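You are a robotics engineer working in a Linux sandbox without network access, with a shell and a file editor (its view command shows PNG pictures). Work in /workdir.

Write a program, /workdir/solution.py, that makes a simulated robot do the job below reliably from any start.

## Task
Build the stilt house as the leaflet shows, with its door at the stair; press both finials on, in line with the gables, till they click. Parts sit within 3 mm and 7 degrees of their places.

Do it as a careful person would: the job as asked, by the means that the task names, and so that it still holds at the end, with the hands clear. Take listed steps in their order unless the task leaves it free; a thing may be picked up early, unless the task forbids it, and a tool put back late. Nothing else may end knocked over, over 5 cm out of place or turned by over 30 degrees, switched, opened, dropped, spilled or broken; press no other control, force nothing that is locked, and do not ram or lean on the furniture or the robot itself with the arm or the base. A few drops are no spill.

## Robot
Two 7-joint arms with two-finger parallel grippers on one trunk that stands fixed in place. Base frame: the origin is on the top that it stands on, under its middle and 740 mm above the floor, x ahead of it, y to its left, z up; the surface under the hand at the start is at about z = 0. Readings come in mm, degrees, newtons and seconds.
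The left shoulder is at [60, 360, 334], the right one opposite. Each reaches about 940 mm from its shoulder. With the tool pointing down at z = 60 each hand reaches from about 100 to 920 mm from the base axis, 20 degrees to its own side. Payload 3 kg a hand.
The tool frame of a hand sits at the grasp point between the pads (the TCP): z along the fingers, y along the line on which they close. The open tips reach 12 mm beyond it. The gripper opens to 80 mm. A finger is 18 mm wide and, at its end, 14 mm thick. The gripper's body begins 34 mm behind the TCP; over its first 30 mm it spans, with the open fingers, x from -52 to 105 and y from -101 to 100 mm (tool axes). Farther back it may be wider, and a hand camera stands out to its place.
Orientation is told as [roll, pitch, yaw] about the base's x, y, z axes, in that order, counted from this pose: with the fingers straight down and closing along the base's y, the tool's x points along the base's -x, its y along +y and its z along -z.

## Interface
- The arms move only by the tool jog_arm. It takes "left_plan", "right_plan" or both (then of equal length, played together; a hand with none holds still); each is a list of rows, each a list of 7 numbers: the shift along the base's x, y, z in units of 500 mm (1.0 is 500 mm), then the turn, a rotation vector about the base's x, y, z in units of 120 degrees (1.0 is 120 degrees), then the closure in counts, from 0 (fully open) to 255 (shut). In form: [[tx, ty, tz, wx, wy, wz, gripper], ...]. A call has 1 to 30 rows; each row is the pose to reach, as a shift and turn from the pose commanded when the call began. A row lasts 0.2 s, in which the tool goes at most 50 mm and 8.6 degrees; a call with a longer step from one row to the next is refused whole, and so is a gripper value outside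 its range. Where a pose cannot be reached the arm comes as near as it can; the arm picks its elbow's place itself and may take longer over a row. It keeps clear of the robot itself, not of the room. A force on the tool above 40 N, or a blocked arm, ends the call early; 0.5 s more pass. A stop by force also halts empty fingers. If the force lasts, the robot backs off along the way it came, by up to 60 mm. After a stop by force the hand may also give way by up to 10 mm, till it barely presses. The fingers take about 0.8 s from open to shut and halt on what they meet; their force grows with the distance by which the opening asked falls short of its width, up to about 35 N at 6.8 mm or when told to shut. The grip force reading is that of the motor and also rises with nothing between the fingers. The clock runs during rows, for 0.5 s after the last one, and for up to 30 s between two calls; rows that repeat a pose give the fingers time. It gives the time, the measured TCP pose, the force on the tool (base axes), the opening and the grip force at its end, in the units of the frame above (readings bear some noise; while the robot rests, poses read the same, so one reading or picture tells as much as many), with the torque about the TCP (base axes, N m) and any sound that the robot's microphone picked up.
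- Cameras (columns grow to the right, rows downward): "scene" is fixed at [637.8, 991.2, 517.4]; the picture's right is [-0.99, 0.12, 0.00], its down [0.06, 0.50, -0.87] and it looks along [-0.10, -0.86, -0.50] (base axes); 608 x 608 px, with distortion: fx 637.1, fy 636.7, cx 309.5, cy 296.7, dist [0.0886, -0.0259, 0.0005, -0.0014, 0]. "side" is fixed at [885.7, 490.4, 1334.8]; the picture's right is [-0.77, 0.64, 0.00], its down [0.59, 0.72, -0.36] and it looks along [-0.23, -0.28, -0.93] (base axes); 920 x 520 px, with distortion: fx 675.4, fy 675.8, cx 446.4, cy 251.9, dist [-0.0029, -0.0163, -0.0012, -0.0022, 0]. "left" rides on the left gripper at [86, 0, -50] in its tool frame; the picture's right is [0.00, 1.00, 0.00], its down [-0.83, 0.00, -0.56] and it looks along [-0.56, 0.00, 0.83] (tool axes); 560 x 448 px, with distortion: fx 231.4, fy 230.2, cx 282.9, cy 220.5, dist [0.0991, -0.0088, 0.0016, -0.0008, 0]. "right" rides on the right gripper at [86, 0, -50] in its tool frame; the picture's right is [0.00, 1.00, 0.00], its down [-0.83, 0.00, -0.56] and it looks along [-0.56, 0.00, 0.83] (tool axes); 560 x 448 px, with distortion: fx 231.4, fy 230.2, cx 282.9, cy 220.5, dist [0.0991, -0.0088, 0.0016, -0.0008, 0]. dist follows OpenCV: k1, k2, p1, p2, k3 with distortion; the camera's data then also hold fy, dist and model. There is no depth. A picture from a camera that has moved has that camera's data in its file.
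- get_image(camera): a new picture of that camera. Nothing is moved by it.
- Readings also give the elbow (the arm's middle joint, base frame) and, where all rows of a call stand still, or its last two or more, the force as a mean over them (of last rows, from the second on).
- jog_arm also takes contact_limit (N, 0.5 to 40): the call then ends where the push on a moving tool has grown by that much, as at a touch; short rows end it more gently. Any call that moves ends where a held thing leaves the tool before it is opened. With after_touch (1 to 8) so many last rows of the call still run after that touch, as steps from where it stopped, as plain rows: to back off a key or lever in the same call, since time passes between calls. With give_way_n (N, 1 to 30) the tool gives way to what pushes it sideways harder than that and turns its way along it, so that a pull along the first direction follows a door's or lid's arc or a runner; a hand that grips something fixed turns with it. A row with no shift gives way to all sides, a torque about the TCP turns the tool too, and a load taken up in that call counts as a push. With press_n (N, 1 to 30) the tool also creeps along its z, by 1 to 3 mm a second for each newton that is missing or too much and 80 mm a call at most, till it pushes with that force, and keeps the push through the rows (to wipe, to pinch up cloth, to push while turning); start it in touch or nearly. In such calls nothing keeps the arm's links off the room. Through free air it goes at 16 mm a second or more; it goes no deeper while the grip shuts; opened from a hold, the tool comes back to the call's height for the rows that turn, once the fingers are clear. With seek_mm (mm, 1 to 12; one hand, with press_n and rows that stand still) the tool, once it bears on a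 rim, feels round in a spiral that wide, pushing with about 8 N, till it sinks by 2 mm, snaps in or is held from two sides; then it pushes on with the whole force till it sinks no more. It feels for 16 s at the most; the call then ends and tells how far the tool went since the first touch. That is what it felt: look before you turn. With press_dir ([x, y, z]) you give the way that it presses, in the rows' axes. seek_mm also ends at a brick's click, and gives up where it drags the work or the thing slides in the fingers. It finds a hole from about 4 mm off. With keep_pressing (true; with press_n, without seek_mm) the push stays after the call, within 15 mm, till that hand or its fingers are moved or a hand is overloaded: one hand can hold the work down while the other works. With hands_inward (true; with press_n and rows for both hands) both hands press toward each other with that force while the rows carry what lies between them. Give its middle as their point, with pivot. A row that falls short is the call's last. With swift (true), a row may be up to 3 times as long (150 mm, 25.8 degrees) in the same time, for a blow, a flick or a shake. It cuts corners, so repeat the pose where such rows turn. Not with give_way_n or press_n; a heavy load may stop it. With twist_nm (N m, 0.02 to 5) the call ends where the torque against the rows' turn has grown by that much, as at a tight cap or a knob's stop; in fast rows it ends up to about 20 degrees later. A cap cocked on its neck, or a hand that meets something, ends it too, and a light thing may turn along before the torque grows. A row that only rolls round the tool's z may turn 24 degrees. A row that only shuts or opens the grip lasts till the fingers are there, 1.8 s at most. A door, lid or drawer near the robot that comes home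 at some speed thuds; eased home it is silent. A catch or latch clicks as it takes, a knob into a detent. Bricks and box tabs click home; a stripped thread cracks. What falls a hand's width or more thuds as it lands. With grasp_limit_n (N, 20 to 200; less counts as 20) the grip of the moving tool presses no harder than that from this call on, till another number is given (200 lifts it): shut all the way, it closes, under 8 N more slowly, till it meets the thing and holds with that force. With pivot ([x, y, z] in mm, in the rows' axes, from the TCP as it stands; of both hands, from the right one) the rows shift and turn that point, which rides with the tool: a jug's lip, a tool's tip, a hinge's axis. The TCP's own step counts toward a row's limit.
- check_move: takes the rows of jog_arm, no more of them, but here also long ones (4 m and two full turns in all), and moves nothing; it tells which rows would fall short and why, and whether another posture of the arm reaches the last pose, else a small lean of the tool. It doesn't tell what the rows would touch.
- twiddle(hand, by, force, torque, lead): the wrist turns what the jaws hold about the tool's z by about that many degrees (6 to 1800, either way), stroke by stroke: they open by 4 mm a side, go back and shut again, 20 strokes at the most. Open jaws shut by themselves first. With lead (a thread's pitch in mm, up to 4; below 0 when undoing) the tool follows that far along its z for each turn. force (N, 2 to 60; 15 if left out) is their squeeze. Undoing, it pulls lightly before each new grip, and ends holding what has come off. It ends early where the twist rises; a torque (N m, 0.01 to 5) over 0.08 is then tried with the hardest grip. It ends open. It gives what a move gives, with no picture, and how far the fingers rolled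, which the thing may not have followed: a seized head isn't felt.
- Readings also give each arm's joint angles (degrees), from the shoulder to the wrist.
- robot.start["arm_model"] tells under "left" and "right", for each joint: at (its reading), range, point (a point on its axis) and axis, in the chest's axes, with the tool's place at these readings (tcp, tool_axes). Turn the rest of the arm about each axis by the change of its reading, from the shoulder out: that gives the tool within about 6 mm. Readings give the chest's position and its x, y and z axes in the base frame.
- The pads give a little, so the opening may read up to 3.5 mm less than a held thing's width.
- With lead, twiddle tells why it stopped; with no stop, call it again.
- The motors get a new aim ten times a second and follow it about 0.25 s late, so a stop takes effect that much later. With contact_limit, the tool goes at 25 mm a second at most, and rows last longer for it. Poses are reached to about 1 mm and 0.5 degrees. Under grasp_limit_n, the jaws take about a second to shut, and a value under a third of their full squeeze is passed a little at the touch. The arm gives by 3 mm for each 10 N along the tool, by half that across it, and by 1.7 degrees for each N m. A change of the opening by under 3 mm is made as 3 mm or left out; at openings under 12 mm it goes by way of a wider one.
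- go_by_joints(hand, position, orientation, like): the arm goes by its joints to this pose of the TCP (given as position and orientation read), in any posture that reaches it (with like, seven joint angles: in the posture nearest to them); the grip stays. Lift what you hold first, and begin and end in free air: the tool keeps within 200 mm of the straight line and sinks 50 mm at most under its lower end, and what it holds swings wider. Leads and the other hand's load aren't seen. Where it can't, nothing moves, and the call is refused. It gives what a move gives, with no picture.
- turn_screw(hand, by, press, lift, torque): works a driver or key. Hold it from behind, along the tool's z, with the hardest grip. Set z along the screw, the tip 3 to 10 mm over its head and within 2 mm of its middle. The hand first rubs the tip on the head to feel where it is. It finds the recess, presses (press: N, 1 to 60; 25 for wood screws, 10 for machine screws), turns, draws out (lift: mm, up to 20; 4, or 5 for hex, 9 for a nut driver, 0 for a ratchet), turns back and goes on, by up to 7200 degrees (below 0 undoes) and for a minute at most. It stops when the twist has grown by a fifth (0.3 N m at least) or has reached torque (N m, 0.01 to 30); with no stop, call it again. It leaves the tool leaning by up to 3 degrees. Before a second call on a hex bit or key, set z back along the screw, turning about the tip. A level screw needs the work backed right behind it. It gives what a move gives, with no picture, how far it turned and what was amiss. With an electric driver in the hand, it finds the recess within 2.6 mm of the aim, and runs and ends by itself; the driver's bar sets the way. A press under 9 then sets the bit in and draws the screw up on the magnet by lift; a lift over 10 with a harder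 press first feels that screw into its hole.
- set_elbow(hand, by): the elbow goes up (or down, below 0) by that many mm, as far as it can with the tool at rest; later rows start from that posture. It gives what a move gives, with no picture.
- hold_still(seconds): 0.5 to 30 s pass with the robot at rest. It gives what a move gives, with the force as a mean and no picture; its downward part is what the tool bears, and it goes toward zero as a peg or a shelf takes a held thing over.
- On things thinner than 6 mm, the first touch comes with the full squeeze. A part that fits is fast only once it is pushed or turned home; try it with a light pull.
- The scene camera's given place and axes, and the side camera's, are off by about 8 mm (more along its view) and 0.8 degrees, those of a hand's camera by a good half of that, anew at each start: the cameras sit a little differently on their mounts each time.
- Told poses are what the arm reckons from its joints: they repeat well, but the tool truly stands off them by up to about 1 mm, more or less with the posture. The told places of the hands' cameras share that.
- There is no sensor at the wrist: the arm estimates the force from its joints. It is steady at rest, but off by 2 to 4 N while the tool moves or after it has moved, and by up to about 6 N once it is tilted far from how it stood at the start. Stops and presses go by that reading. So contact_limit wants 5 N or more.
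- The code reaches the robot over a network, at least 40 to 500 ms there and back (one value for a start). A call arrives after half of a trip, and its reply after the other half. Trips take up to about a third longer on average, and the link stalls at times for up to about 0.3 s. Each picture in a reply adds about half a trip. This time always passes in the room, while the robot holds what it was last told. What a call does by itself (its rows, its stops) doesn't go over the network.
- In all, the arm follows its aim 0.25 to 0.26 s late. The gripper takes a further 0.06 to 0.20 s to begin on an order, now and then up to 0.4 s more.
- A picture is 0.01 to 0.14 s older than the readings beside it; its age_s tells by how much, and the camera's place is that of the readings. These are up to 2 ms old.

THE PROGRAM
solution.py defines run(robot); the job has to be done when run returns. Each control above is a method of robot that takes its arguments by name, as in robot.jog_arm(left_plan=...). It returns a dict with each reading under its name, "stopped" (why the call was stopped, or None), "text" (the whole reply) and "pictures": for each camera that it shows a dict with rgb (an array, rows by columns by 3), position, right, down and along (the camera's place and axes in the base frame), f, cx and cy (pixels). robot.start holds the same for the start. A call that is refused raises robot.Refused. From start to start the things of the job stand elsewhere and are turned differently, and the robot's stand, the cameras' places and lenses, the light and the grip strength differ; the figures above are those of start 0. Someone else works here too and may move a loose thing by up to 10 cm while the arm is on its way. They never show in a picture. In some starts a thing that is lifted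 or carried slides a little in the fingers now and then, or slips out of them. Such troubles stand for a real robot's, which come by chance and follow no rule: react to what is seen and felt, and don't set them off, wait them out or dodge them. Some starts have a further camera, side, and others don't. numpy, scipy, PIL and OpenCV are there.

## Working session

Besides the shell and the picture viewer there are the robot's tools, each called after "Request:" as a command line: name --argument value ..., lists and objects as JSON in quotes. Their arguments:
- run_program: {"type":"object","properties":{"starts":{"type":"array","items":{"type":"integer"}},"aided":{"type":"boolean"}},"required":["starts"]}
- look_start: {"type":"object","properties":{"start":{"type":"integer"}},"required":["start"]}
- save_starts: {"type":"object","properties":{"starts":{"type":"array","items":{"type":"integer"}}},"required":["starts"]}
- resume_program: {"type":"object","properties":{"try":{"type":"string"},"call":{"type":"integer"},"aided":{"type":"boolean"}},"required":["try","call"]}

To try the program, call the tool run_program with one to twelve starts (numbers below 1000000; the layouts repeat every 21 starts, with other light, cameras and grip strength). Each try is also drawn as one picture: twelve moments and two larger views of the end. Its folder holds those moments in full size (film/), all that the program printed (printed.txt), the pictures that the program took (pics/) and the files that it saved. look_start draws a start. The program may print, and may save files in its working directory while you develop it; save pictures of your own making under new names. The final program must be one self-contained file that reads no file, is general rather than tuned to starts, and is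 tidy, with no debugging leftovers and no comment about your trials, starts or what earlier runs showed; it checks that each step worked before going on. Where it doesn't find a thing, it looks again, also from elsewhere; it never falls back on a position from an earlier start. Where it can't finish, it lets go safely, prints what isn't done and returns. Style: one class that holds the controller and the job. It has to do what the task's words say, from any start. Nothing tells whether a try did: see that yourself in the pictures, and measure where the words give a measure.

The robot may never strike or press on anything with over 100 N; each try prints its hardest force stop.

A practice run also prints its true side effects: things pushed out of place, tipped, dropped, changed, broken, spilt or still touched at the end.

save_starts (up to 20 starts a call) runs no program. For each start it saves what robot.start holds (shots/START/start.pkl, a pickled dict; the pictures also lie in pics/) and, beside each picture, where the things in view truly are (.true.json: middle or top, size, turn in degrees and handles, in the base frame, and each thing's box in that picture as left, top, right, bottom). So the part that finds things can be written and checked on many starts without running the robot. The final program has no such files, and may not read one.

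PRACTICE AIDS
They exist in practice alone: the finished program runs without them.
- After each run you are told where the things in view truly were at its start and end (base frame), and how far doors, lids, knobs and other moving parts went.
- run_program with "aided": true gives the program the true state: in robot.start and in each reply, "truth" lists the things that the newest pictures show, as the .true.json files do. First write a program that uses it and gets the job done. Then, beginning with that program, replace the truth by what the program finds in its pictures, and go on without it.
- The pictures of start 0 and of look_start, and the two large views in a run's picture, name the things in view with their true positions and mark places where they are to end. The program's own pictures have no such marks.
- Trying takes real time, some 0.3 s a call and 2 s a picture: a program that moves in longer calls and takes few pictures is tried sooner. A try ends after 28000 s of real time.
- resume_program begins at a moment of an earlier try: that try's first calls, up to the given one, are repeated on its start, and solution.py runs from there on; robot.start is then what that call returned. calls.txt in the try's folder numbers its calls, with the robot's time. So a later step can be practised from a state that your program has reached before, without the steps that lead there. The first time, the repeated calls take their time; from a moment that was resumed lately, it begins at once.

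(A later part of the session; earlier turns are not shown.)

```bash
cd /workdir/src; cat p3_arm.py | head -n 75; cat ../dev/sb.py; cat ../dev/fake2.py
```

```text
    # ------------------------------------------------------------------ the arms

    def make_arm(self, hand):
        start = self.robot.start
        model = start["arm_model"][hand]
        chest = self.pose(start["chest position"])
        chest[:3, :3] = np.transpose(start["chest axes"])
        home = self.pose(model["tcp"])
        home[:3, :3] = Rotation.from_matrix(np.transpose(model["tool_axes"])).as_matrix()
        return Record(name=hand, at=np.array(model["at"]), limits=np.array(model["range"]),
                      points=self.carry(chest, np.array(model["point"])), home=chest @ home,
                      axes=self.unit(np.array(model["axis"]) @ chest[:3, :3].T),
                      eye=np.eye(4), sightings=[], bias=np.zeros(3), white=None,
                      vain=[], view=None, closure=0,
                      load=None, grasp=None, first_grasp=None, width=0, askew=False)

    def note_readings(self, reply):
        for hand, arm in self.arms.items():
            arm.told = self.pose(reply[f"{hand}_position"])
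            arm.told[:3, :3] = Rotation.from_euler(
                "xyz", reply[f"{hand}_orientation"], degrees=True).as_matrix()
            arm.told = arm.told @ self.TOOL_DOWN
            arm.tool = self.moved(arm.told, arm.bias)
            arm.joints = np.array(reply[f"{hand}_joint angles"], float)
            arm.opening = reply[f"{hand}_gripper_width"]
            arm.force = np.array(reply[f"{hand}_wrist_force"], float)
            if arm.load:
                arm.load.pose = arm.tool @ arm.grasp

    def other(self, arm):
        return self.arms["left" if arm.name == "right" else "right"]

    @staticmethod
    def chain(arm, joints):
        """The tool's pose, and a point and the axis of each joint, at these angles."""
        turns = Rotation.from_rotvec(arm.axes * np.radians(joints - arm.at)[:, None]).as_matrix()
        link, points, axes = np.eye(4), np.empty((7, 3)), np.empty((7, 3))
        for k, turn in enumerate(turns):
            points[k] = link[:3, :3] @ arm.points[k] + link[:3, 3]
            axes[k] = link[:3, :3] @ arm.axes[k]
            link[:3, :3] = link[:3, :3] @ turn
            link[:3, 3] = points[k] - link[:3, :3] @ arm.points[k]
        return link @ arm.home, points, axes

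    def solve(self, arm, goal, joints, rounds=8):
        """Joint angles near the given ones that reach a pose, or None."""
        low, high = arm.limits[:, 0] + 2, arm.limits[:, 1] - 2
        for _ in range(rounds):
            tool, points, axes = self.chain(arm, joints)
            shift, turn = self.difference(tool, goal)
            if norm(shift) < 1 and norm(turn) < 0.5:
                return joints
            error = np.concatenate([shift / 300, np.radians(turn)])
            error *= min(1, 0.5 / norm(error))
            rates = np.hstack([np.cross(axes, tool[:3, 3] - points) / 300, axes]).T
            for _ in range(2):
                step = np.degrees(rates.T @ np.linalg.solve(rates @ rates.T + 1e-3 * np.eye(6),
                                                            error))
                stuck = ((joints <= low) & (step < 0)) | ((joints >= high) & (step > 0))
                if not stuck.any():
                    break
                rates[:, stuck] = 0
            joints = np.clip(joints + step, low, high)
        return None

    def posture_for(self, arm, goal):
        """Joint angles for a pose, found from the plain posture that faces it."""
        x, y, _ = goal[:3, 3] - 200 * goal[:3, 2] - arm.points[0]
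        joints = np.array([np.degrees(np.arctan2(y, x)) * arm.axes[0, 2], 10, 0, 125, 0, 45, 0])
        tool, _, axes = self.chain(arm, joints)
        twist = self.twist(tool, goal) * np.sign(axes[6, 2])
        middle = arm.limits[6].mean()
        joints[6] = np.clip((twist - middle + 180) % 360 - 180 + middle, *arm.limits[6])
        return self.solve(arm, goal, joints, rounds=25)

"""sb.py runs: seat checks, local fit against a wider search"""
from rp import *
import os
np.set_printoptions(precision=1,suppress=True)
KINDS=os.environ.get('KINDS','stair').split(',')
for name in sys.argv[1:]:
    run,R,SN=records(name); seen=set()
    for sn in SN:
        if sn[1]!='check_seat' or sn[2]['call'] in seen or not isinstance(sn[2]['subjects'][0],int): continue
        if sn[2]['things'][sn[2]['subjects'][0]]['kind'] not in KINDS: continue
        seen.add(sn[2]['call']); b,V,(t,)=snap(R,sn); seats=b.make_seats()
        if t.seat is None: continue
        seat=seats[t.seat]
        def off():
            s=inv(b.home(seat))@t.pose@b.nearest_twin(t,seat); return f'{norm(s[:3,3]):.1f} {s[2,3]:4.1f} {b.lean(s):.1f} mid {norm(b.carry(s,t.shape.middle)-t.shape.middle):.1f}'
        m0=b.merit(t,V); a=off(); turn=0 if t.kind=='jar' else 1; t0=time.time()
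        m1=b.search_about(t,V,t.pose,b.spread(1.5,(3,3,2*turn)),b.spread(1.5,(2,2,3*turn)))
        print(t.kind[:6],name[-12:],sn[2]['call'],f'm{m0:.2f}',a,f' -> m{m1:.2f}',off(),f'{time.time()-t0:.1f}s',flush=True)
"""fake2.py seeds|cp..: kinematic recovery from a fallen state"""
from fake import *
import rp, io, contextlib
from scipy.optimize import minimize
np.set_printoptions(precision=0,suppress=True)
ORDER={'stilt':(0,1,2,3),'window wall':(5,),'door wall':(6,),'gable':(7,8),'floor':(4,),'jar':(9,),'stair':(10,),'roof':(11,),'finial':(12,13)}
def fallen(seed,kinds):
    rng=np.random.default_rng(seed); b=layout(seed%21); b.seats=b.make_seats(); b.make_seats=lambda:b.seats
    kind=kinds[rng.integers(len(kinds))]; n=rng.choice(ORDER[kind])
    for seat in b.seats[:n]:
        t=b.candidates(seat)[0]; t.pose=b.home(seat); t.seat=seat; seat.clicked=True
    th=b.candidates(b.seats[n])[0]; a,z=b.middle(th),b.home(b.seats[n])[:3,3]; others=b.standing(th); pts=th.shape.cloud.T[::6]; pts=np.vstack([pts,th.shape.corners])-th.shape.middle
    xs=np.mgrid[250:760:2,-400:760:2].reshape(2,-1).T.astype(float); near=norm(xs-(a+z)[:2]/2,axis=1)<norm(a-z)/2+250; H=np.zeros(len(xs))
    H[near]=np.maximum(0,1e4*(1-b.free_share(np.array([*(a+z)[:2]/2,1e4]),b.on_plane(xs[near],0),others))); H=H.reshape(255,-1)
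    while True:
        spot=(a+(z-a)*rng.uniform(0,1))[:2]+rng.normal(size=2)*55
        if b.from_edge(spot)<20 or spot[0]<330: continue
        R0=(b.spun(rng.uniform(0,360))@b.fallen_rests(th.shape,1)[0])[:3,:3] if kind not in('window wall','door wall','gable','stilt') else (b.spun(rng.uniform(0,360))@b.pose(turn=(90,0,0)))[:3,:3]
        def f(v):
            P=pts@(Rotation.from_rotvec([v[0],v[1],0]).as_matrix()@R0).T; ij=np.clip(((P[:,:2]+spot-(250,-400))/2).round().astype(int),0,np.array(H.shape)-1)
            return (H[ij[:,0],ij[:,1]]-P[:,2]).max()
        r=minimize(f,[0,0],method='Nelder-Mead',options=dict(initial_simplex=[[0,0],[.15,0],[0,.15]]))
        T=np.eye(4); T[:3,:3]=Rotation.from_rotvec([*r.x,0]).as_matrix()@R0; T[:3,3]=(*spot,r.fun)-T[:3,:3]@th.shape.middle
        if r.fun<(32 if th.shape.half.min()<7 else 75) and (norm(r.x)<0.6 or th.shape.half.min()>7): break
    th.pose,th.astray=T,True
    for arm in b.arms.values():
        st=b.stance(arm,b.pose((480,440*np.sign(arm.points[0,1]),320))@b.TOOL_DOWN); arm.tool,arm.joints=st.tool,st.joints
    return b
def recover(b,name):
    log=[]; faked(b,log); t0=time.time(); b.width=0
    stray=[t for t in b.things if t.astray and not t.seat]; head=' '.join(f'{t.kind[:6]} {b.middle(t)} up{np.round(t.pose[2,:3],1).tolist()}' for t in stray)
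    def drag(t,plan):
        b.approach(plan); shift=(plan.place.low.tool-plan.pick.low.tool)[:3,3]; log.append(f'DRAG {shift}')
        goal=b.moved(b.laid_flat(t),shift*(1,1,0)); t.pose=b.raised(goal,b.levels(b.carry(goal,t.shape.cloud.T[::4]),[x for x in b.things if x.kind in('board',*b.RACKS)]).max())
        plan.arm.tool,plan.arm.joints=plan.place.top.tool,plan.place.top.joints; b.lose(t,'drawn')
    b.drag=drag; cn=b.clear_neighbour
    b.clear_neighbour=lambda *a:cn(*a) and (log.append('NEIGH') or True)
    try:
        with contextlib.redirect_stdout(io.StringIO()):
            while any(not t.seat for t in stray) and b.open_seats(): b.work_on(b.open_seats()[0])
        r='ok'
    except Exception as e: r='FAIL '+(str(e) if isinstance(e,RuntimeError) else traceback.format_exc())
    print(name,head,r,f'{time.time()-t0:.0f}s','; '.join(l.split(' v')[0] for l in log if l!='SEEK')[:170],flush=True)
if __name__=='__main__':
    kinds=__import__('os').environ.get('KINDS','stilt,window wall,door wall,gable,gable').split(',')
    for a in sys.argv[1:]:
        if a.isdigit(): b=fallen(int(a),kinds)
        else: b=rp.from_cp(f'/workdir/runs/{a}.pkl'); b.things+=b.missing; b.missing=[]
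        recover(b,a)
```

```bash
cd /workdir/src; tail -n 52 p3_arm.py; grep -n "def finial\|def jar\|def stair\|def stilt\|pinch" p2_shapes.py; cat ../dev/fake.py | head -70
```

```text
        return self.solve(arm, goal, joints, rounds=25)

    @staticmethod
    def twist(start, end):
        """The part about the vertical of the turn between two poses."""
        turn = end[..., :2, :3] @ start[:2, :3].T
        return np.degrees(np.arctan2(turn[..., 1, 0] - turn[..., 0, 1], turn[..., 0, 0] + turn[..., 1, 1]))

    def link_balls(self, arm):
        """Rows of middle and radius that enclose the arm from its elbow to its flange."""
        tool, points, axes = self.chain(arm, arm.joints)
        elbow, wrist, flange = points[3], points[4], points[6]
        back = axes[4] * np.sign(axes[4] @ (elbow - wrist))
        balls = [(*points[2], 72), (*elbow, 75), (*wrist, 56)]
        balls += [(*(wrist + back * length), 60) for length in (90, 170, 250, 330)]
        balls += [(*(wrist + back * length + axes[5] * side), 52)
                  for length in (0, 80) for side in (-70, 70)]
        balls += [(*(flange - tool[:3, 2] * length), 52) for length in (50, 105, 145)]
        return np.array(balls)

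    def foot_balls(self):
        """Rows of middle and radius that enclose the columns under both shoulders."""
        return np.array([(x + ahead, y, z, radius) for x, y, _ in
                         (arm.points[0] for arm in self.arms.values())
                         for ahead, z, radius in ((-25, 20, 105), (0, 110, 70), (0, 190, 68),
                                                  (0, 260, 75), (0, 335, 125))])

    def arm_balls(self, arm):
        """Rows of middle and radius that enclose the arm with its hand and its load."""
        hand = np.array([(0, -70, -70, 52), (0, 0, -70, 58), (0, 70, -70, 52), (0, 0, -130, 90),
                         (85, 0, -55, 30), (0, -35, -10, 38), (0, 35, -10, 38)], float)
        if arm.load:
            hand = np.vstack([hand, [*self.carry(arm.grasp, arm.load.shape.middle),
                                     arm.load.shape.radius]])
        hand[:, :3] = self.carry(arm.tool, hand[:, :3])
        return np.vstack([self.link_balls(arm), hand])

    @staticmethod
    def hand_boxes(opening):
        """The hand in its tool frame as boxes by two corners; the first four are the fingers."""
        half = opening / 2
        return np.array([[(-9.5, half, -10), (9.5, half + 15, 12)],
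                         [(-9.5, -half - 15, -10), (9.5, -half, 12)],
                         [(-11, half, -36), (11, half + 26, -10)],
                         [(-11, -half - 26, -36), (11, -half, -10)],
                         [(-21, -102, -52), (21, 102, -34)],
                         [(-32, -104, -105), (32, 104, -52)],
                         [(-53, -18, -88), (-27, 18, -37)],
                         [(70, -16, -90), (107, 16, -43)],
                         [(30, -8, -100), (75, 8, -65)],
                         [(-47, -100, -155), (47, 100, -100)]], float)

8:        with the shape: its main colour, and its pinches. A pinch is a point, the line along which
116:    def stilt_shape(self):
120:                               colour="brown", symmetry=4, pinches=[
136:            pinches=[((x, 0, 24), (0, 1, 0), 6, (0, 5)) for x in (0, -15, 15)]
164:                               pinches=[((x, 0, z), (0, 1, 0), 5, (0,)) for x, z in by_faces]
179:                               pinches=[((x, 0, z), (0, 1, 0), 5, (0,))
183:    def jar_shape(self):
189:                               pinches=[((0, 0, 20), (x, y, 0), 29, (0, 5, 8))
193:    def stair_shape(self):
198:                               colour="grey", pinches=[((0, y, z), (1, 0, 0), 32, (0, 6))
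215:                               pinches=[((x, 0, 76), (0, 1, 0), 16, (0, 4)) for x in (0, -20, 20)]
219:    def finial_shape(self):
230:                               symmetry=2, pinches=[((0, 0, z), axis, 16, (3, 6, 9, 12))
"""kinematic stand-in: plans the whole job on a saved layout without pictures"""
import sys; sys.path.insert(0,'/workdir/dev'); sys.path.insert(0,'/tmp')
from off import *
from scipy.spatial import ConvexHull
from scipy.spatial.transform import Rotation
import json,traceback
def layout(s):
    th={}
    for f in sum([glob.glob(f'/workdir/shots/{k}/pics/*.true.json') for k in (s+21,s)],[]):
        for t in json.load(open(f))['things']:
            key=[k for k in th if k[0]==t['name'] and norm(np.subtract(k[1],t['centre']))<10]
            th[key[0] if key else (t['name'],tuple(t['centre']))]=t
    b=B(NS(Refused=KeyError,start=pickle.load(open(f'/workdir/shots/{s}/start.pkl','rb')))); b.things=[true_thing(b,t) for t in th.values()]
    for h,a in b.arms.items(): b.make_view(a,b.robot.start['pictures'][h])
    P=np.vstack([b.carry(t.pose,t.shape.corners)[:,:2] for t in b.things]); b.table=P.min(0),P.max(0)
    for r in b.RACKS: b.add_rack(r)
    if not any(t.kind=='leaflet' for t in b.things): b.things.append(b.make_thing('leaflet',b.pose(*({10:((230,62,0),(0,0,4))}.get(s) or ((225,50,0),(0,0,0))))))
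    b.board=b.of_kind('board')[0]
    return b
def toppled(b,t,T):
    if t.kind not in('stair','jar') or b.lowest(b.changed(t,pose=T))>5: return T
    c=np.array([0,6.3,21] if t.kind=='stair' else [0,0,17.]); P=t.shape.corners-c; R=T[:3,:3].copy()
    for k in range(900):
        Q=P@R.T; v=Q[Q[:,2].argmin()]; ax=np.cross(v,(0,0,1.))
        if norm(ax)>1e-6: R=Rotation.from_rotvec(ax/norm(ax)*(0.01 if k<600 else 0.001)).as_matrix()@R
    N=np.eye(4); N[:3,:3]=R; N[:3,3]=b.carry(T,c)-R@c
    return b.raised(N,-b.lowest(b.changed(t,pose=N)))
def faked(b,log):
    b.rowcount=0
    def jog(arm,poses,**k):
        b.rowcount+=len(poses)+3
        st=b.follow(arm,poses)
        if st is None: log.append(f'!reach {arm.name}'); return False
        if poses: arm.tool,arm.joints=poses[-1],st[-1].joints
        arm.opening=80*(1-arm.closure/255) if arm.closure<255 else arm.width if arm.load else b.width
        if arm.load: arm.load.pose=arm.tool@arm.grasp
        g=b.gap_between(arm,b.other(arm))
        if g<5 and not b.passing: log.append(f'!arms {g:.0f}')
        if k.get('press_n',0)>3: b.clicked=True
        return True
    b.jog=jog
    def cp(arm,j): arm.joints=j; b.rowcount+=13; b.resets+=1; return True
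    b.change_posture=cp; b.resets=0
    park=b.park; b.parks=0
    def pk(arm,*o): b.parks+=1; return park(arm,*o)
    b.park=pk
    def look(arm): arm.view=b.changed(b.imagined_view(arm,b.other(arm)),tool=arm.tool); return arm.view
    b.look=look; b.fit=lambda *a,**k:None; b.merit=lambda *a,**k:0.9; b.search_about=lambda *a,**k:0.9; b.take_stock=lambda:None
    grip=b.grip; close=b.close_on
    def co(arm,t,g,poses): b.width=g.width; return close(arm,t,g,poses)
    b.close_on=co; ho=b.hand_over
    def h(plan): log.append(f'PASS {plan.first.arm.name[0]} w{plan.first.grasp.width}>{plan.second.grasp.width} leans {b.lean(plan.giving.near.tool,(0,0,-1)):.0f}/{b.lean(plan.taking.near.tool,(0,0,-1)):.0f}'); b.passing=True; ho(plan); b.passing=False
    b.hand_over=h; b.passing=False
    def seek(t): log.append('SEEK'); t.pose=toppled(b,t,t.last); return []
    b.seek=seek; miss=b.miss
    def m(t): t.last=t.pose; miss(t)
    b.miss=m; b.check_things=lambda *a:None
    def g(t,p):
        grip(t,p); a,c=p.pick.low,p.place.low
        log.append(f"{t.kind[:4]} {p.arm.name[0]} {b.lean(a.tool,(0,0,-1)):.0f}/{b.lean(c.tool,(0,0,-1)):.0f} c{p.cost:.0f}"+''.join(f' g{x:.0f}' for x in [min(b.hand_gap(e.tool,e.opening,b.standing(t)) for e in(a,c))] if x<8))
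    b.grip=g
    lower=b.lower
    def l(arm,goal,entry):
        if len(b.free_spots(arm.load))>=0: log[-1]+=' v%d/%d'%tuple(b.visible_edges(a.view,arm.load,b.things)[3].sum() for a in(arm,b.other(arm)))
        return lower(arm,goal,entry)
    b.lower=l
    pd=b.put_down
    def p(plan): pd(plan); log[-1]+=f' ASIDE'
    b.put_down=p
if __name__=='__main__':
```

```bash
cd /workdir; cp -r src /tmp/src_041; cd dev; cat > /tmp/e1.py <<'EOF'
from ed import *
method('p90','discover','''
    def discover(self, kind, views):
        """Finds a thing as it is laid out; if the views do not show it well, it is sought in more."""
        least, found = 0.1 if kind == "board" else 0.25, []
        for more in (None, None, "left", "right"):
            views = views + (self.look_over(more) if more else [])
            found.append(self.find(kind, views, self.first_rests(kind)))
            thing, merit = max(found, key=lambda each: each[1])
            if merit > (least if kind in ("board", "leaflet") else 0.42):
                break
        if merit < least:
            raise RuntimeError(f"no {kind} is seen")
        self.things.append(thing)
        return thing
''')
method('p91','check_seat','''
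    def check_seat(self, arm, thing):
        """Measures a part that was let go, and notes whether it sits in a seat.

        It may have caught on a rim: a pose farther off is taken if it shows clearly better.
        """
        anchor, pose = self.board.pose, thing.pose
        views = self.both_views(arm)
        thing.pose = self.board.pose @ inv(anchor) @ pose
        if thing.kind == "finial":
            self.measure_roof(views, thing)
        turn = thing.kind != "jar"
        slack, tilts = self.spread(1.5, (2, 2, 3 * turn)), self.spread(1.5, (3, 3, 2 * turn))
        self.fit(views, [([thing], slack)], (4, 3, 2, 1.5, 1.5))
        pose, merit = thing.pose, self.merit(thing, views)
        if thing.kind == "finial" or self.search_about(thing, views, pose, tilts, slack) < merit + 0.08:
            thing.pose = pose
        self.settle(thing)
        if self.merit(thing, views) < self.LEAST_MERIT or not thing.seat:
            self.lose(thing, "is not seen in its seat")
''')
method('p91','confirm','''
    def confirm(self, thing, views):
        """Measures a lying part anew, till it stays where it is taken to be."""
        turn = thing.kind != "jar" or abs(thing.pose[2, 2]) < 0.9
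        for _ in range(3):
            start = thing.pose
            merit = self.search_about(thing, views, start, self.spread((2, 2, 0), (0, 0, 3 * turn)),
                                      self.on_level(2, 4 * turn))
            if self.travelled(thing, start) < 2:
                break
        if merit < (0.2 if thing.astray else 0.3):
            self.lose(thing, "is not where it was")
''')
sub('p91','''        if not arm.askew and self.measure_load(arm, [self.look(arm)])[1] > 3:
            access = self.way_in(thing, self.raised(plan.pose, 3))
''','''        plain, slide = (False, 0) if arm.askew else self.measure_load(arm, [self.look(arm)])
        if slide > 3:
            access = self.way_in(thing, self.raised(plan.pose, 3))
''')
sub('p91','''        if arm.askew:
            self.lose(thing, "had to be laid down askew")''','''        if not plain:
            self.lose(thing, "may have been laid down askew")''')
sub('p91','''One that hangs askew has to be looked for afterwards.''','''One that is not made out has to be looked for afterwards.''')
sub('p7','''    def porches(self, stance):''','''    def porches(self, stance, heights=PORCH_HEIGHTS):''')
sub('p7','''for height in (170, 240, 310, 390):''','''for height in heights:''')
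sub('p7','''        porches = [[[]] + list(self.porches(end)) for end in ends]
''','''        heights = self.LOW_PORCH_HEIGHTS * bool(arm.load) + self.PORCH_HEIGHTS
        porches = [[[]] + list(self.porches(end, heights)) for end in ends]
''')
sub('p0','''    ROW_SHIFT,''','''    PORCH_HEIGHTS = (170, 240, 310, 390)  # to which a tool rises before it goes across
    LOW_PORCH_HEIGHTS = (100, 135)  # those that are tried first with a part in hand
    ROW_SHIFT,''')
EOF
PYTHONPATH=. python /tmp/e1.py; grep -n "def travelled" -A5 ../src/*.py
```

```text
../src/p5_views.py:123:    def travelled(self, thing, start):
../src/p5_views.py-124-        """How far any corner of a thing is from where it was at an earlier pose."""
../src/p5_views.py-125-        return norm(self.corners(thing) - self.carry(start, thing.shape.corners), axis=1).max()
../src/p5_views.py-126-
../src/p5_views.py-127-    def lowest(self, thing):
../src/p5_views.py-128-        return self.corners(thing)[:, 2].min()
```

```bash
cd /workdir/dev; ./build.sh dev ""; ls ../runs/041_start190 | head -40; grep -v "^ " ../runs/041_start190/log.txt | tail -n 25 | cut -c1-200; sed -n 183,232p ../src/p2_shapes.py
```

```text
calls.txt
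cp_100.pkl
cp_140.pkl
cp_166.pkl
cp_188.pkl
cp_216.pkl
cp_230.pkl
cp_243.pkl
cp_251.pkl
cp_266.pkl
cp_309.pkl
cp_332.pkl
cp_34.pkl
cp_356.pkl
cp_376.pkl
cp_401.pkl
cp_428.pkl
cp_451.pkl
cp_465.pkl
cp_474.pkl
cp_483.pkl
cp_508.pkl
cp_528.pkl
cp_536.pkl
cp_543.pkl
cp_550.pkl
cp_557.pkl
cp_559.pkl
cp_58.pkl
cp_79.pkl
film
film.png
log.txt
pics
printed.txt
replay.pkl
solution.py
== window wall 5 @call 266 t=536
== door wall 6 @call 309 t=621
== gable 7 @call 332 t=661
== gable 8 @call 356 t=702
== jar 9 @call 376 t=736
== stair 10 @call 401 t=787
== roof 11 @call 428 t=844
== finial 12 @call 451 t=889
Trying again: the finial has left the fingers.
== finial 12 @call 474 t=938
Trying again: the finial cannot be gripped.
== finial 12 @call 483 t=958
== finial 12 @call 508 t=1002
== finial 13 @call 528 t=1039
Trying again: the finial cannot be gripped.
== finial 13 @call 536 t=1059
Trying again: the finial cannot be gripped.
== finial 13 @call 543 t=1078
Trying again: the finial cannot be gripped.
== finial 13 @call 550 t=1097
Trying again: the finial cannot be gripped.
== finial 13 @call 557 t=1115
Not done, since the finial cannot be gripped. Not in place: finial.
END clock 1126 cpu 188 real 1403 calls 559
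MISHAPS [('stilt', 4), ('window wall', 2), ('finial', 5), ('finial', 20)] OPEN ['finial']
    def jar_shape(self):
        profiles = ([(9.6, 0), (9.6, 5)], [(9.6, 5), (14.5, 16), (14.5, 23.5), (9.1, 30)],
                    [(9.1, 30), (10.6, 33)])
        return self.make_shape([self.turned(profile) for profile in profiles],
                               lambda _, normal: "clay" if abs(normal[2]) < 0.9 else "any",
                               self.on_top([self.oval(0, 0, 8)], 33), colour="clay", symmetry=24,
                               pinches=[((0, 0, 20), (x, y, 0), 29, (0, 5, 8))
                                        for x, y in self.oval(0, 0, 1, 24)[:12]]
                               + [((0, 0, 16.5), (0, 0, 1), 33, (3,))])

    def stair_shape(self):
        heights = 15 + 10.5 * np.arange(5)
        solids = [self.prism(self.rectangle(0, 10.8 * (k - 2), 32, 10.8), 0, height)
                  for k, height in enumerate(heights)]
        return self.make_shape(solids, lambda _, normal: "grey" if normal[1] > -0.5 else "any",
                               colour="grey", pinches=[((0, y, z), (1, 0, 0), 32, (0, 6))
                                                       for y, z in ((8, 36), (0, 28), (16, 46))]
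                               + [((0, 11, 17), (1, 0, 0), 32, (0, 6), 30),
                                  ((0, 0, 10), (0, 1, 0), 54, (10, 16)),
                                  ((0, 21.6, 28.5), (0, 0, 1), 57, (0, 10))])

    def roof_shape(self):
        solids = [self.prism([(-8, 60.8), (8, 60.8), (8, 82), (-8, 82)], -71, 71, 0)]
        for side in (-1, 1):
            slope = [(59.1 * side, 0), (53.9 * side, 0), (0, 64.1), (0, 70.3)]
            solids += [self.prism(slope, -71, 71, 0),
                       self.turned([(3, 82), (3, 88), (1.8, 90)], 57 * side)]

        def paint(point, normal):
            return "red" if point[2] < 82.1 and normal[2] > -0.1 else "any"

        return self.make_shape(solids, paint, step=2.5, colour="red", symmetry=2,
                               pinches=[((x, 0, 76), (0, 1, 0), 16, (0, 4)) for x in (0, -20, 20)]
                               + [((x, 48 * side, 10), (0, 0.766 * side, 0.643), 4, (0,))
                                  for x in (0, -60, 60) for side in (-1, 1)])

    def finial_shape(self):
        solids = [self.prism(self.rectangle(0, 0, 16, 16), 0, 12)]
        for side in (-1, 1):
            along = np.array([side * np.sin(np.radians(35.5)), np.cos(np.radians(35.5))])
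            across = np.array([along[1], -along[0]])
            arm = [(0, 17.6) + along * a + across * b for a in (-8.5, 18.85) for b in (-2.25, 2.25)]
            solids.append(self.prism(arm, -2, 2, 0))
        slanting = [(np.array([0, 1.5, 16.4]), np.array([0, 0.581, 0.814]), 37.8),
                    (np.array([0, 0, 6.0]), np.array([0, 0.927, 0.375]), 19.3)]
        socket = (self.on_plane(self.oval(0, 0, 3.15, 12), 0), np.array([0, 0, -1.0]))
        return self.make_shape(solids, lambda *_: "yellow", [socket], step=1, colour="yellow",
                               symmetry=2, pinches=[((0, 0, z), axis, 16, (3, 6, 9, 12))
                                                    for z in (9, 11) for axis in np.eye(3)[:2]]
                               + [((0, 0, 17.1), (0, 0, 1), 34.3, (6, 9, 12))]
```

```bash
cd /workdir/dev; cat > t23.py <<'EOF'
from fake2 import *
b=rp.from_cp('/workdir/runs/041_start190/cp_536.pkl'); b.things+=b.missing; b.missing=[]
t=[t for t in b.things if t.astray and not t.seat][0]
np.set_printoptions(precision=2)
s=inv(b.board.pose)@t.pose; print(s, b.carry(s,t.shape.middle), b.board.pose[:3,3], b.twist(np.eye(4),b.board.pose), b.has_headroom(t,t.pose))
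EOF
python t23.py; (time KIND=finial python t22.py $(seq 0 23)) 2>&1 | cut -c1-190
```

```text
[[  0.02   0.62   0.79 -88.41]
 [ -0.01   0.79  -0.62  39.98]
 [ -1.     0.     0.02  24.91]
 [  0.     0.     0.     1.  ]] [-74.92  29.43  25.27] [518.72  75.21   0.12] -91.00193486104922 False
0 at [78. 91.] head1 finial [518. -35.  12.] up[-1.0, 0.0, 0.0] FAIL the finial cannot be gripped 20s 
1 at [113. -98.] head1 finial [442. -36.  12.] up[-1.0, 0.0, 0.0] ok 14s fini l 40/50 c90; fini l 0/0 c0; fini l 15/15 c159 g5; fini l 40/50 c93
2 at [25. 45.] head0 finial [575.  13.  26.] up[-1.0, 0.0, 0.0] FAIL the finial cannot be gripped 5s 
3 at [-66.  63.] head0 finial [510.  72.  26.] up[-1.0, 0.0, 0.0] FAIL the finial cannot be gripped 6s 
4 at [  3. 106.] head1 finial [604. 236.   8.] up[-1.0, 0.0, 0.0] ok 19s fini l 50/50 c218 g2; fini l 40/50 c91
5 at [77. -7.] head0 finial [515. 137.  26.] up[-1.0, 0.0, 0.0] FAIL the finial cannot be gripped 6s 
6 at [122.  22.] head1 finial [475.  12.   8.] up[-1.0, 0.0, 0.0] ok 24s fini l 30/60 c97 g8; fini l 0/0 c3; fini l 20/20 c228; fini l 40/50 c94 g8
7 at [80. 62.] head1 finial [454. 204.  26.] up[-1.0, 0.0, 0.0] ok 30s fini l 60/60 c395 g3
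8 at [122. -55.] head1 finial [482.  22.   8.] up[-1.0, 0.0, 0.0] ok 22s fini l 45/45 c321 g7; fini l 40/50 c94 g8
9 at [54. 91.] head1 finial [479. 130.   8.] up[-1.0, 0.0, 0.0] ok 31s fini l 40/50 c93 g8; fini l 0/0 c1; fini r 20/20 c255 g3; PASS r w19.3>16 leans 57/57
10 at [-73.  70.] head1 finial [441. 181.  26.] up[-1.0, 0.0, 0.0] ok 14s fini l 50/50 c433 g2; fini l 40/50 c92
11 at [-0. 14.] head0 finial [473. 117.  26.] up[-1.0, 0.0, 0.0] FAIL the finial cannot be gripped 9s fini l 40/50 c93 g8; fini l 0/0 c5
12 at [-38. -77.] head1 finial [503. 140.  26.] up[-1.0, 0.0, 0.0] FAIL the finial cannot be gripped 25s 
13 at [-106.   99.] head1 finial [386.  -6.   8.] up[-1.0, 0.0, 0.0] FAIL the finial cannot be gripped 61s 
14 at [-35.  39.] head0 finial [595. 143.  26.] up[-1.0, 0.0, 0.0] FAIL the finial cannot be gripped 7s fini l 40/50 c91; fini l 0/0 c5
15 at [ 79. -49.] head0 finial [632.  46.  26.] up[-1.0, 0.0, 0.0] FAIL the finial cannot be gripped 5s 
16 at [-79.  37.] head0 finial [611.  55.  26.] up[-1.0, 0.0, 0.0] FAIL the finial cannot be gripped 5s 
17 at [-85.   4.] head0 finial [695.  33.  26.] up[-1.0, 0.0, 0.0] FAIL the finial cannot be gripped 5s 
18 at [117.   5.] head1 finial [602.  99.   8.] up[-1.0, 0.0, 0.0] ok 31s fini r 20/20 c201 g7; PASS r w19.3>16 leans 55/55
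19 at [28. 42.] head0 finial [467. 205.  26.] up[-1.0, 0.0, 0.0] FAIL the finial cannot be gripped 5s 
20 at [ -23. -115.] head1 finial [644.  56.  26.] up[-1.0, 0.0, 0.0] ok 28s fini r 40/40 c138 g3; PASS r w34.3>16 leans 63/63
21 at [26. 41.] head0 finial [552.  28.  26.] up[-1.0, 0.0, 0.0] FAIL the finial cannot be gripped 14s fini l 20/20 c32; fini l 20/70 c97 g7; fini l 0/0 c2
22 at [ -75. -111.] head1 finial [432. 152.  26.] up[-1.0, 0.0, 0.0] ok 31s fini l 45/45 c249 g4; PASS l w19.3>16 leans 74/74
23 at [-70.  43.] head0 finial [670.  21.  26.] up[-1.0, 0.0, 0.0] FAIL the finial cannot be gripped 7s fini l 40/50 c93; fini l 0/0 c2

real	7m13.543s
user	7m8.179s
sys	0m0.285s
```

```bash
cd /workdir/dev; cat > /tmp/e2.py <<'EOF'
from ed import *
method('p8','rough_grasps','''
    def rough_grasps(self, thing):
        """Grips across a small part as it lies, from any side. The pads will turn it as they shut."""
        places = list(dict.fromkeys(tuple(pinch[0]) for pinch in thing.shape.pinches))
        places = self.carry(thing.pose, np.array(places[:3])) if thing.shape.radius < self.SMALL else []
        boxes, leans, grasps = self.hand_boxes(10), (-45, -30, -15, 0, 15, 30, 45, 55, 62, 68), []
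        for place, yaw, lean, back in itertools.product(places, range(0, 360, 15), leans, (3, 7, 10)):
            tool = (self.pose(place, (0, 0, yaw)) @ self.pose(turn=(0, lean, 0))
                    @ self.TOOL_DOWN @ self.pose((0, 0, -back)))
            tool = self.raised(tool, max(0, self.lowest(thing) + 1 - self.least(boxes[:2], tool, 2),
                                         min(8, 3.5 - self.least(boxes[2:], tool, 2))))
            x, y, z = self.carry(inv(tool), self.points(thing)).T
            between = y[(abs(x) < 12) & (z < 14)]
            if len(between):
                low, high = between.min(), between.max()
                grasps.append(Record(tool=inv(thing.pose) @ tool @ self.pose((0, (low + high) / 2, 0)),
                                     width=high - low, rough=True, cost=3 * (high - low) + back ** 2))
        return grasps
''')
method('p8','over','''
    def over(self, tool, height):
        """A tool on its way up from a grip; if it closes aslant or lies low, it first backs out."""
        low = any(tool[2, 3] < level and self.lean(tool, (0, 0, -1)) > lean
                  for level, lean in ((22.5, 37), (46, 54)))
        back = min(height, 70 if low else 30 if abs(tool[2, 1]) > 0.1 else 0)
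        return self.raised(tool @ self.pose((0, 0, -back)), height - back)
''')
sub('p8','''        cost, opening = best
        if opening:
''','''        cost, opening = best if best[1] and (held or self.comes_free(thing, pose, grasp)) else (np.inf, None)
        if opening:
''')
sub('p8','''    def is_loose(self, thing):''','''    def may_come_free(self, thing, pose):
        """Whether a part has headroom at a pose, or is a small stray one that may be drawn out sideways."""
        return (thing.astray and thing.shape.radius < self.SMALL) or self.has_headroom(thing, pose)

    def comes_free(self, thing, pose, grasp):
        """Whether a part at a pose can follow a grip on its way up."""
        way = [self.over(pose @ grasp.tool, height) @ inv(grasp.tool) for height in (12, 30, 50, 70)]
        return not thing.astray or self.has_headroom(thing, pose) or (
            self.has_headroom(thing, way[-1])
            and not any(self.overlap(thing, each, self.standing(thing)) for each in way))

    def is_loose(self, thing):''')
sub('p8','''        elif self.has_headroom(thing, thing.pose) and self.has_headroom(thing, goals[0]):''','''        elif self.may_come_free(thing, thing.pose) and self.may_come_free(thing, goals[0]):''')
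sub('p8','''            free = self.has_headroom(thing, thing.pose)''','''            free = self.may_come_free(thing, thing.pose)''')
sub('p8','''thing.pose @ tools, 65) if picking''','''thing.pose @ tools, 65 + 10 * thing.astray) if picking''')
method('p91','lift','''
    def lift(self, arm, rise):
        """Takes a tool up from a grip, slowly at first."""
        self.jog(arm, self.way_over(arm.tool, (0, 15, 30, min(70, rise), rise), (5, 20, 20, 20)))
''')
sub('p91','''    def lift(self, arm, rise):''','''    def way_over(self, tool, heights, steps):
        """Poses from each of some heights over a grip to the next, in steps of these lengths."""
        corners = [self.over(tool, height) for height in heights]
        return [pose for stretch in zip(corners, corners[1:], steps) for pose in self.line(*stretch)]

    def lift(self, arm, rise):''')
method('p91','grip','''
    def grip(self, thing, plan):
        """Comes down on a part and takes hold of it."""
        tool, rise = thing.pose @ plan.grasp.tool, plan.pick.rise
        self.glide(plan.arm, self.over(tool, rise))
        way = self.way_over(tool, (rise, min(70, rise), 29, 3, 0), (10, 10, 10, 1))
        if not self.close_on(plan.arm, thing, plan.grasp, way):
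            plan.arm.vain.append(tool)
            self.lift(plan.arm, rise)
            self.lose(thing, "is not felt where it was seen")
''')
sub('p91','''        top, out, tool = (self.over(thing.pose @ plan.grasp.tool, height)
                          for height in (plan.pick.rise, 29, 0))
''','''        top, out, tool = (self.over(thing.pose @ plan.grasp.tool, height)
                          for height in (plan.pick.rise, 29, 0))
''')
sub('p92','''        elif not self.clear_neighbour(thing, goals):''','''        elif thing.astray and (plan := self.can_lift(thing)):
            self.pick(thing, plan)
            self.set_down(plan.arm)
        elif not self.clear_neighbour(thing, goals):''')
EOF
PYTHONPATH=. python /tmp/e2.py; ./build.sh dev ""; grep -n "def lean" -A6 ../src/p1*.py; (time python fake2.py 041_start190/cp_536) 2>&1 | cut -c1-300 & (time KIND=finial python t22.py 0 5 11 12 13 15 16 17 23 3) 2>&1 | cut -c1-190; wait
```

```text
29:    def lean(pose, axis=(0, 0, 1)):
30-        """The angle between a pose's z and an axis."""
31-        return np.degrees(np.arccos(np.clip(pose[..., :3, 2] @ axis, -1, 1)))
32-
33-    def moved(self, pose, shift=(0, 0, 0), turn=(0, 0, 0)):
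34-        """A pose turned about its own origin and shifted, both in the outer axes."""
35-        result = self.pose(turn=turn) @ pose
041_start190/cp_536 finial [549. 150.  25.] up[-1.0, 0.0, 0.0] ok 29s fini l 1/0 c0; fini l 62/62 c391 g2; fini l 21/40 c278; fini l 40/50 c94

real	0m30.012s
user	0m29.672s
sys	0m0.111s
0 at [78. 91.] head1 finial [518. -35.  12.] up[-1.0, 0.0, 0.0] FAIL the finial cannot be gripped 24s 
5 at [77. -7.] head0 finial [515. 137.  26.] up[-1.0, 0.0, 0.0] ok 7s fini l 68/68 c423 g2; fini l 22/10 c37
11 at [-0. 14.] head0 finial [473. 117.  26.] up[-1.0, 0.0, 0.0] FAIL the finial cannot be gripped 30s fini l 40/50 c93 g8; fini l 0/0 c5
12 at [-38. -77.] head1 finial [503. 140.  26.] up[-1.0, 0.0, 0.0] ok 28s fini l 68/68 c394 g2; fini l 20/50 c336 g2; fini l 40/50 c96 g8
13 at [-106.   99.] head1 finial [386.  -6.   8.] up[-1.0, 0.0, 0.0] FAIL the finial cannot be gripped 67s 
15 at [ 79. -49.] head0 finial [632.  46.  26.] up[-1.0, 0.0, 0.0] FAIL the finial cannot be gripped 31s 
16 at [-79.  37.] head0 finial [611.  55.  26.] up[-1.0, 0.0, 0.0] ok 41s fini r 62/62 c365 g3; fini r 13/13 c51; PASS r w34.3>16 leans 68/68
17 at [-85.   4.] head0 finial [695.  33.  26.] up[-1.0, 0.0, 0.0] ok 33s fini r 55/55 c273 g2; fini r 27/27 c21; PASS r w16>16 leans 92/92
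23 at [-70.  43.] head0 finial [670.  21.  26.] up[-1.0, 0.0, 0.0] ok 76s fini l 40/50 c93; fini l 0/0 c2; fini r 62/62 c391 g2; fini l 23/40 c329 g6; PASS l w37.8>16 leans 73/73
3 at [-66.  63.] head0 finial [510.  72.  26.] up[-1.0, 0.0, 0.0] ok 9s fini l 55/55 c390 g2; fini l 19/50 c66

real	5m49.720s
user	5m48.827s
sys	0m0.158s
```

```bash
cd /workdir/dev; cat harness.py | head -120
```

```text
# ================= dev harness =================
import pickle, time, os, sys, traceback
np.set_printoptions(precision=1, suppress=True, linewidth=200)
_print = print; _log = []
def print(*a, loud=False, **k):
    if not _log: _log.append(open('log.txt', 'w'))
    _print(*a, file=_log[0], flush=True, **k)
    if loud or str(a[0]).startswith(('Trying', 'Not done', 'FAIL', 'END', 'MISHAPS')): _print(*a, **k)
class Rec:
    fuse = None
    def jog_arm(s, **kw):
        """test only: lets a load go after it has been carried some way"""
        key = s.fuse and s.fuse[0] + '_plan'
        if key in kw and kw[key][0][6] == 255 and len(kw) == 1:
            rows = np.array(kw[key]); way = np.cumsum(norm(np.diff(rows[:, :3] * 500, axis=0, prepend=np.zeros((1, 3))), axis=1))
            if way[-1] < s.fuse[1]: s.fuse[1] -= way[-1]
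            else:
                k = int(np.argmax(way >= s.fuse[1])); rows = kw[key][:k + 2]; c = max(0, int(255 * (1 - (s.fuse[2] + 14) / 80))); s.fuse = None
                rows = [r[:6] + [c if i >= k else 255] for i, r in enumerate(rows)]; jog = s.__getattr__('jog_arm')
                jog(**{key: rows + rows[-1:] * 3}); rep = jog(**{key: [[0] * 6 + [255]]})
                print('DROP injected at call', s.n, np.round(rep[key[:-4] + 'position']))
                return dict(rep, stopped='the held thing left the tool')
        return s.__getattr__('jog_arm')(**kw)
    def __init__(s, robot): s.r = robot; s.start = robot.start; s.n = 0; s.f = open('replay.pkl', 'wb'); s.last = None; s.dump('start', {}, robot.start); s.Refused = robot.Refused; s.clock = 0
    def dump(s, name, kw, rep):
        rep = dict(rep); rep['pictures'] = {k: dict(p, rgb=cv2.imencode('.png', p['rgb'])[1]) for k, p in (rep.get('pictures') or {}).items()}
        pickle.dump((name, kw, rep), s.f); s.f.flush()
    def __getattr__(s, name):
        def call(**kw):
            try: rep = getattr(s.r, name)(**kw)
            except s.Refused as e: print(f'   [{s.n}] REFUSED {name} {str(e)[:100]}'); raise
            s.n += 1; s.dump(name, kw, rep); s.last = rep; s.clock = rep.get('clock', s.clock)
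            if name != 'get_image':
                extra = [l for l in rep['text'].split('\n') if 'sound' in l or 'heard' in l or 'out of reach' in l]
                if rep.get('stopped') or extra: print(f'   [{s.n}] {name} stopped={str(rep.get("stopped"))[:150]}', *[e[:150] for e in extra])
            return rep
        return call
B = StiltHouseBuilder
def wrap(name, after=None, before=None):
    if not hasattr(B, name): return
    f = getattr(B, name)
    def g(s, *a, **k):
        c = before(s, *a, **k) if before else None
        r = f(s, *a, **k)
        if after: after(s, r, c, *a, **k)
        return r
    setattr(B, name, g)
def dd(s, a, b): return '%s %s' % s.difference(a, b)
def _merit(s, r, c, *a, **k): s.m = r
wrap('merit', _merit)
exec(open('/workdir/dev/logs.py').read())
def plain(t): return dict(vars(t), shape=None, seat=getattr(t.seat, 'number', t.seat))
def index(s, t): return ([i for i, x in enumerate(s.things) if x is t] + [t and plain(t)])[0]
def state(s, full=False):
    arms = {h: dict(vars(a), view=None, load=index(s, a.load), sightings=a.sightings[:10] if full else []) for h, a in s.arms.items()}
    return dict(things=[plain(t) for t in s.things], missing=[plain(t) for t in s.missing], table=s.table, arms=arms, start={k: v for k, v in s.start0.items() if k != 'pictures'} if full else None)
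def checkpoint(s, tag): pickle.dump(state(s, True), open(f'cp_{tag}.pkl', 'wb'))
def snapshot(s, tag, views, subjects):
    if not isinstance(s.robot, Rec): return
    st = state(s); st['views'] = [dict(vars(v), arm=v.arm.name, image=None, maps=None, tints=None, relief=None) for v in views]; st['subjects'] = [index(s, t) for t in subjects]; st['call'] = s.robot.n
    pickle.dump(('snap', tag, st), s.robot.f)
def _look(s, r, c, *a): r.call = s.robot.n
wrap('look', _look)
def caller():
    f = sys._getframe()
    while f.f_code.co_name in ('caller', '<lambda>', 'g', '<genexpr>', '<listcomp>'): f = f.f_back
    return f.f_code.co_name
wrap('merit', lambda s, r, c, t, views: caller() != 'find' and snapshot(s, caller(), views, [t]))
wrap('fit', before=lambda s, views, groups, *a, **k: caller() != 'find' and snapshot(s, 'pre ' + caller(), views, groups[0][0] if groups else []))
def table_of(s, st):
    if isinstance(st.get('table'), tuple): return st['table']
    E = st['table']; P = np.mgrid[0:900:5, -700:900:5].reshape(2, -1).T; P = P[(P @ E[:, :2].T + E[:, 2]).max(1) < 0]
    P = np.vstack([P] + [s.carry(t.pose, t.shape.corners)[:, :2] for t in s.things if not t.astray]); return P.min(0), np.minimum(P.max(0), (750, 900))
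def restore(robot, path):
    now = robot.hold_still(seconds=0.5); sts = [pickle.load(open(f'/workdir/runs/{p}.pkl', 'rb')) for p in path.split()]
    st = min(sts, key=lambda st: sum(norm(a['told'][:3, 3] - now[h + '_position']) for h, a in st['arms'].items())); live = robot.start; robot.start = st['start']; s = B(robot); s.start0 = st['start']
    for h, a in s.arms.items(): vars(a).update(st['arms'][h])
    s.things = [Record(**dict({'astray': False, **t}, shape=s.shapes[t['kind']])) for t in st['things']]; s.board = s.of_kind('board')[0]; s.table = table_of(s, st); s.missing = [Record(**dict(t, shape=s.shapes[t['kind']])) for t in st.get('missing', [])]
    for a in s.arms.values(): a.load = s.things[a.load] if isinstance(a.load, int) else None
    s.note_readings(now)
    for a in s.arms.values(): s.look(a)
    return s
_seats = B.make_seats
def seats(s):
    L = _seats(s)
    for k, x in enumerate(L): x.number = k
    for t in s.things:
        if isinstance(t.seat, int): t.seat = L[t.seat]
    return L[:globals().get('LIMIT', 99)]
B.make_seats = seats
def run(robot):
    robot = Rec(robot) if 'replaying' not in vars(type(robot)) else robot; t0 = time.time()
    if globals().get('RESUME'):
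        s = restore(robot, RESUME); s.take_stock = lambda: None
    else:
        s = B(robot); s.start0 = robot.start
    globals()['S'] = s
    try: (globals().get('MAIN') or B.run)(s)
    except Exception as e: print('FAIL', e if type(e) is RuntimeError else traceback.format_exc()[-900:])
    checkpoint(s, robot.n)
    print(f'END clock {robot.clock:.0f} cpu {time.process_time():.0f} real {time.time() - t0:.0f} calls {robot.n}')
    print('MISHAPS', [(x.kind, x.mishaps) for x in s.seats if x.mishaps], 'OPEN', [x.kind for x in s.open_seats()])
```

```bash
cd /workdir/dev; grep -n "def go_on" -A12 logs.py; ./build.sh dev "RESUME='041_start190/cp_536'\nMAIN=go_on"; tail -n 3 ../solution.py
```

```text
36:def go_on(s):
37-    s.things += s.missing; s.missing = []; s.seats = s.make_seats(); s.make_seats = lambda: s.seats
38-    for _ in range(globals().get('STEPS', 1)):
39-        seat = s.open_seats()[0]
40-        while any(x is seat for x in s.open_seats()): s.work_on(s.open_seats()[0])
    print('MISHAPS', [(x.kind, x.mishaps) for x in s.seats if x.mishaps], 'OPEN', [x.kind for x in s.open_seats()])
RESUME='041_start190/cp_536'
MAIN=go_on
```

```bash
cd /workdir/dev; cat > /tmp/m.py <<'EOF'
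RESUME='041_start190/cp_536'
def MAIN(s):
    s.things += s.missing; s.missing = []; s.seats = s.make_seats(); s.make_seats = lambda: s.seats
    for x in s.seats: x.clicked = bool(s.occupant(x))
    s.run()
EOF
./build.sh dev /tmp/m.py
```

```text
(no output)
```

Request:
resume_program --try "041_start190" --call 536

```text
start 190: the program ran to its end; ended at 1291 s after 112 calls; force stops 0; side effects: none; picture: runs/042_start190/film.png
truly, at the start (base frame, mm): garden board middle [519.0, 75.0, 9.0], turned -91.0 degrees; stilt middle [592.0, -245.0, 42.0], turned 90.0 degrees; stilt middle [544.0, -245.0, 42.0], turned 90.0 degrees; stilt middle [496.0, -245.0, 42.0], turned 90.0 degrees; stilt middle [448.0, -245.0, 42.0], turned 90.0 degrees; house floor middle [644.0, 275.0, 18.0], turned -1.0 degrees; window wall middle [558.0, -110.0, 37.0], turned 90.0 degrees; door wall middle [613.0, -110.0, 37.0], turned 90.0 degrees; gable middle [503.0, -110.0, 58.0], turned 90.0 degrees; gable middle [448.0, -110.0, 58.0], turned 90.0 degrees; tiled stair middle [446.0, 569.0, 29.0], turned 52.0 degrees; model jar middle [324.0, 386.0, 17.0], turned -50.0 degrees; house roof middle [464.0, 355.0, 45.0], turned 79.0 degrees; crossed finial middle [638.0, 508.0, 8.0], turned 103.0 degrees; crossed finial middle [324.0, 461.0, 8.0], turned -37.0 degrees; leaflet middle [236.0, -10.0, 133.0], turned 104.0 degrees
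truly, at the end (base frame, mm): garden board middle [519.0, 75.0, 9.0], turned -91.0 degrees; stilt middle [563.0, 119.0, 41.0], turned 89.0 degrees; stilt middle [562.0, 31.0, 41.0], turned 89.0 degrees; stilt middle [520.0, 31.0, 42.0], turned 90.0 degrees; house floor middle [542.0, 75.0, 84.0], turned -91.0 degrees; window wall middle [577.0, 74.0, 95.0], turned 89.0 degrees; door wall middle [506.0, 76.0, 95.0], turned 88.0 degrees; gable middle [544.0, 134.0, 116.0], turned 179.0 degrees; gable middle [541.0, 15.0, 116.0], turned -1.0 degrees; tiled stair middle [465.0, 76.0, 42.0], turned -91.0 degrees; model jar middle [456.0, 30.0, 30.0], turned -3.0 degrees; house roof middle [542.0, 75.0, 151.0], turned -91.0 degrees; crossed finial middle [541.0, 19.0, 205.0], turned 88.0 degrees; crossed finial middle [544.0, 132.0, 205.0], turned 89.0 degrees
Trying again: the finial may have been laid down askew.
Trying again: the finial has left the fingers.
END clock 1291 cpu 31 real 279 calls 112
MISHAPS [('finial', 2)] OPEN []
```

```bash
cd /workdir
grep -c "comes_free" src/p8_plan.py; grep -v "^   \[" runs/042_start190/log.txt | cut -c1-170 | tail -n 45; cat dev/ff.sh
```

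```text
2
== finial 13 @call 3 t=1060
 plan left c391 w37.972972175212476 lean 62/62 open 52/54
 [7] confirm m0.71 [ 0.1 -0.2  0.2] [-0.  -0.  -0.1]
 lower 1.3 F [-0.5 -0.1  2.6] off [0.1 0.2 1.2]
 [16] MISS finial by lose m0.71 at [540.  390.   17.5] 
Trying again: the finial may have been laid down askew.
   find level=True 0.75 (array([555., 384.,   8.]), [-0.37, 0.93, -0.0])
  [23] best place finial m0.75 views 3 [554.8 384.4   7.6] [-0.37, 0.93, -0.0]
  [28] best place finial m0.78 views 5 [554.8 384.4   7.9] [-0.37, 0.93, 0.0]
  check
== finial 13 @call 28 t=1111
 plan left c94 w16 lean 40/50 open 36/32
 [37] confirm m0.82 [-0.3 -0.1  0.2] [ 0.   0.  -0.1]
 [45] MISS finial by lose m0.82 at [499.9 434.1 239. ] held
Trying again: the finial has left the fingers.
   find level=True 0.42 (array([574., 481.,   8.]), [-0.39, -0.92, 0.0])
   find level=False 0.75 (array([572., 482.,  10.]), [-0.55, -0.83, 0.13])
  [52] best place finial m0.75 views 3 [572.2 481.7   9.6] [-0.55, -0.83, 0.13]
  [58] best place finial m0.78 views 5 [571.9 481.7  10.1] [-0.55, -0.83, 0.13]
  check
== finial 13 @call 58 t=1177
 plan left c81 w16 lean 22/60 open 36/32
 [64] confirm m0.82 [-0.2 -0.1 -0.3] [-0.  -0.  -0.5]
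 [78] load m0.70/0.63 s1 [-0.1  0.4 -0.1] [0.3 0.1 1. ] base [ 0.1  0.1 -0. ] [-0.   0.  -0.1] vis [128, 0]
 [81] load m0.71/0.65 s1 [ 0.6 -0.1 -0.2] [ 0.   0.8 -0. ] base [-0.   0.  -0.1] [-0.1  0.  -0.1] vis [131, 6]
 lower -0.6 F [-0.7 -1.  -0.1] off [-0.6 -0.1 -0.6]
  roof slip [ 0.   0.4 -0. ]
 [87] seat m0.81 [-0.1  0.   1.4] [ -0.    0.1 -80.2]
== finial 13 @call 87 t=1244
 plan left c2 w4 lean 0/0 open 24/20
  roof slip [ 0.   0.5 -0. ]
 [92] seat m0.60 [-0.1 -0.2  1.1] [  0.    0.3 -80. ]
 press 8 F [ 1.8 -2.3  7.5] [ 0.  -1.8 -0.9] 3.6 False z 215.4
 press 12 F [ 0.4 -2.5 11.6] [ 0.2  1.8 -1. ] 3.6 True z 214.5
  roof slip [-0.  -0.1  0. ]
 [102] seat m0.71 [ 0.1 -0.1 -0.1] [-0.   0.6 -0.3]
== inspect @call 102 t=1268
  check boar 0.72/871 door 0.55/41 stil 0.08/5 stil 0.17/11 stil 0.17/21 floo 0.43/440 jar 0.64/170 fini 0.50/146 stai 0.70/266 stil 0.24/8 gabl 0.60/196 gabl 0.21/14 win
END clock 1291 cpu 31 real 279 calls 112
MISHAPS [('finial', 2)] OPEN []
#!/bin/bash
cd /workdir/dev; export OMP_NUM_THREADS=1 OPENBLAS_NUM_THREADS=1
echo ${@:-$(seq 0 20)} | tr ' ' '\n' | timeout 560 xargs -P2 -n1 python fake.py 2>&1 | sort -n
```

```bash
cd /workdir; dev/build.sh dev ""; (time timeout 560 dev/ff.sh > /tmp/ff.out) 2>&1 | grep real; grep -c FAIL /tmp/ff.out; wc -l /tmp/ff.out; cut -c1-110 /tmp/ff.out | head -n 50
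```

```text
real	9m20.009s
0
0 /tmp/ff.out
```

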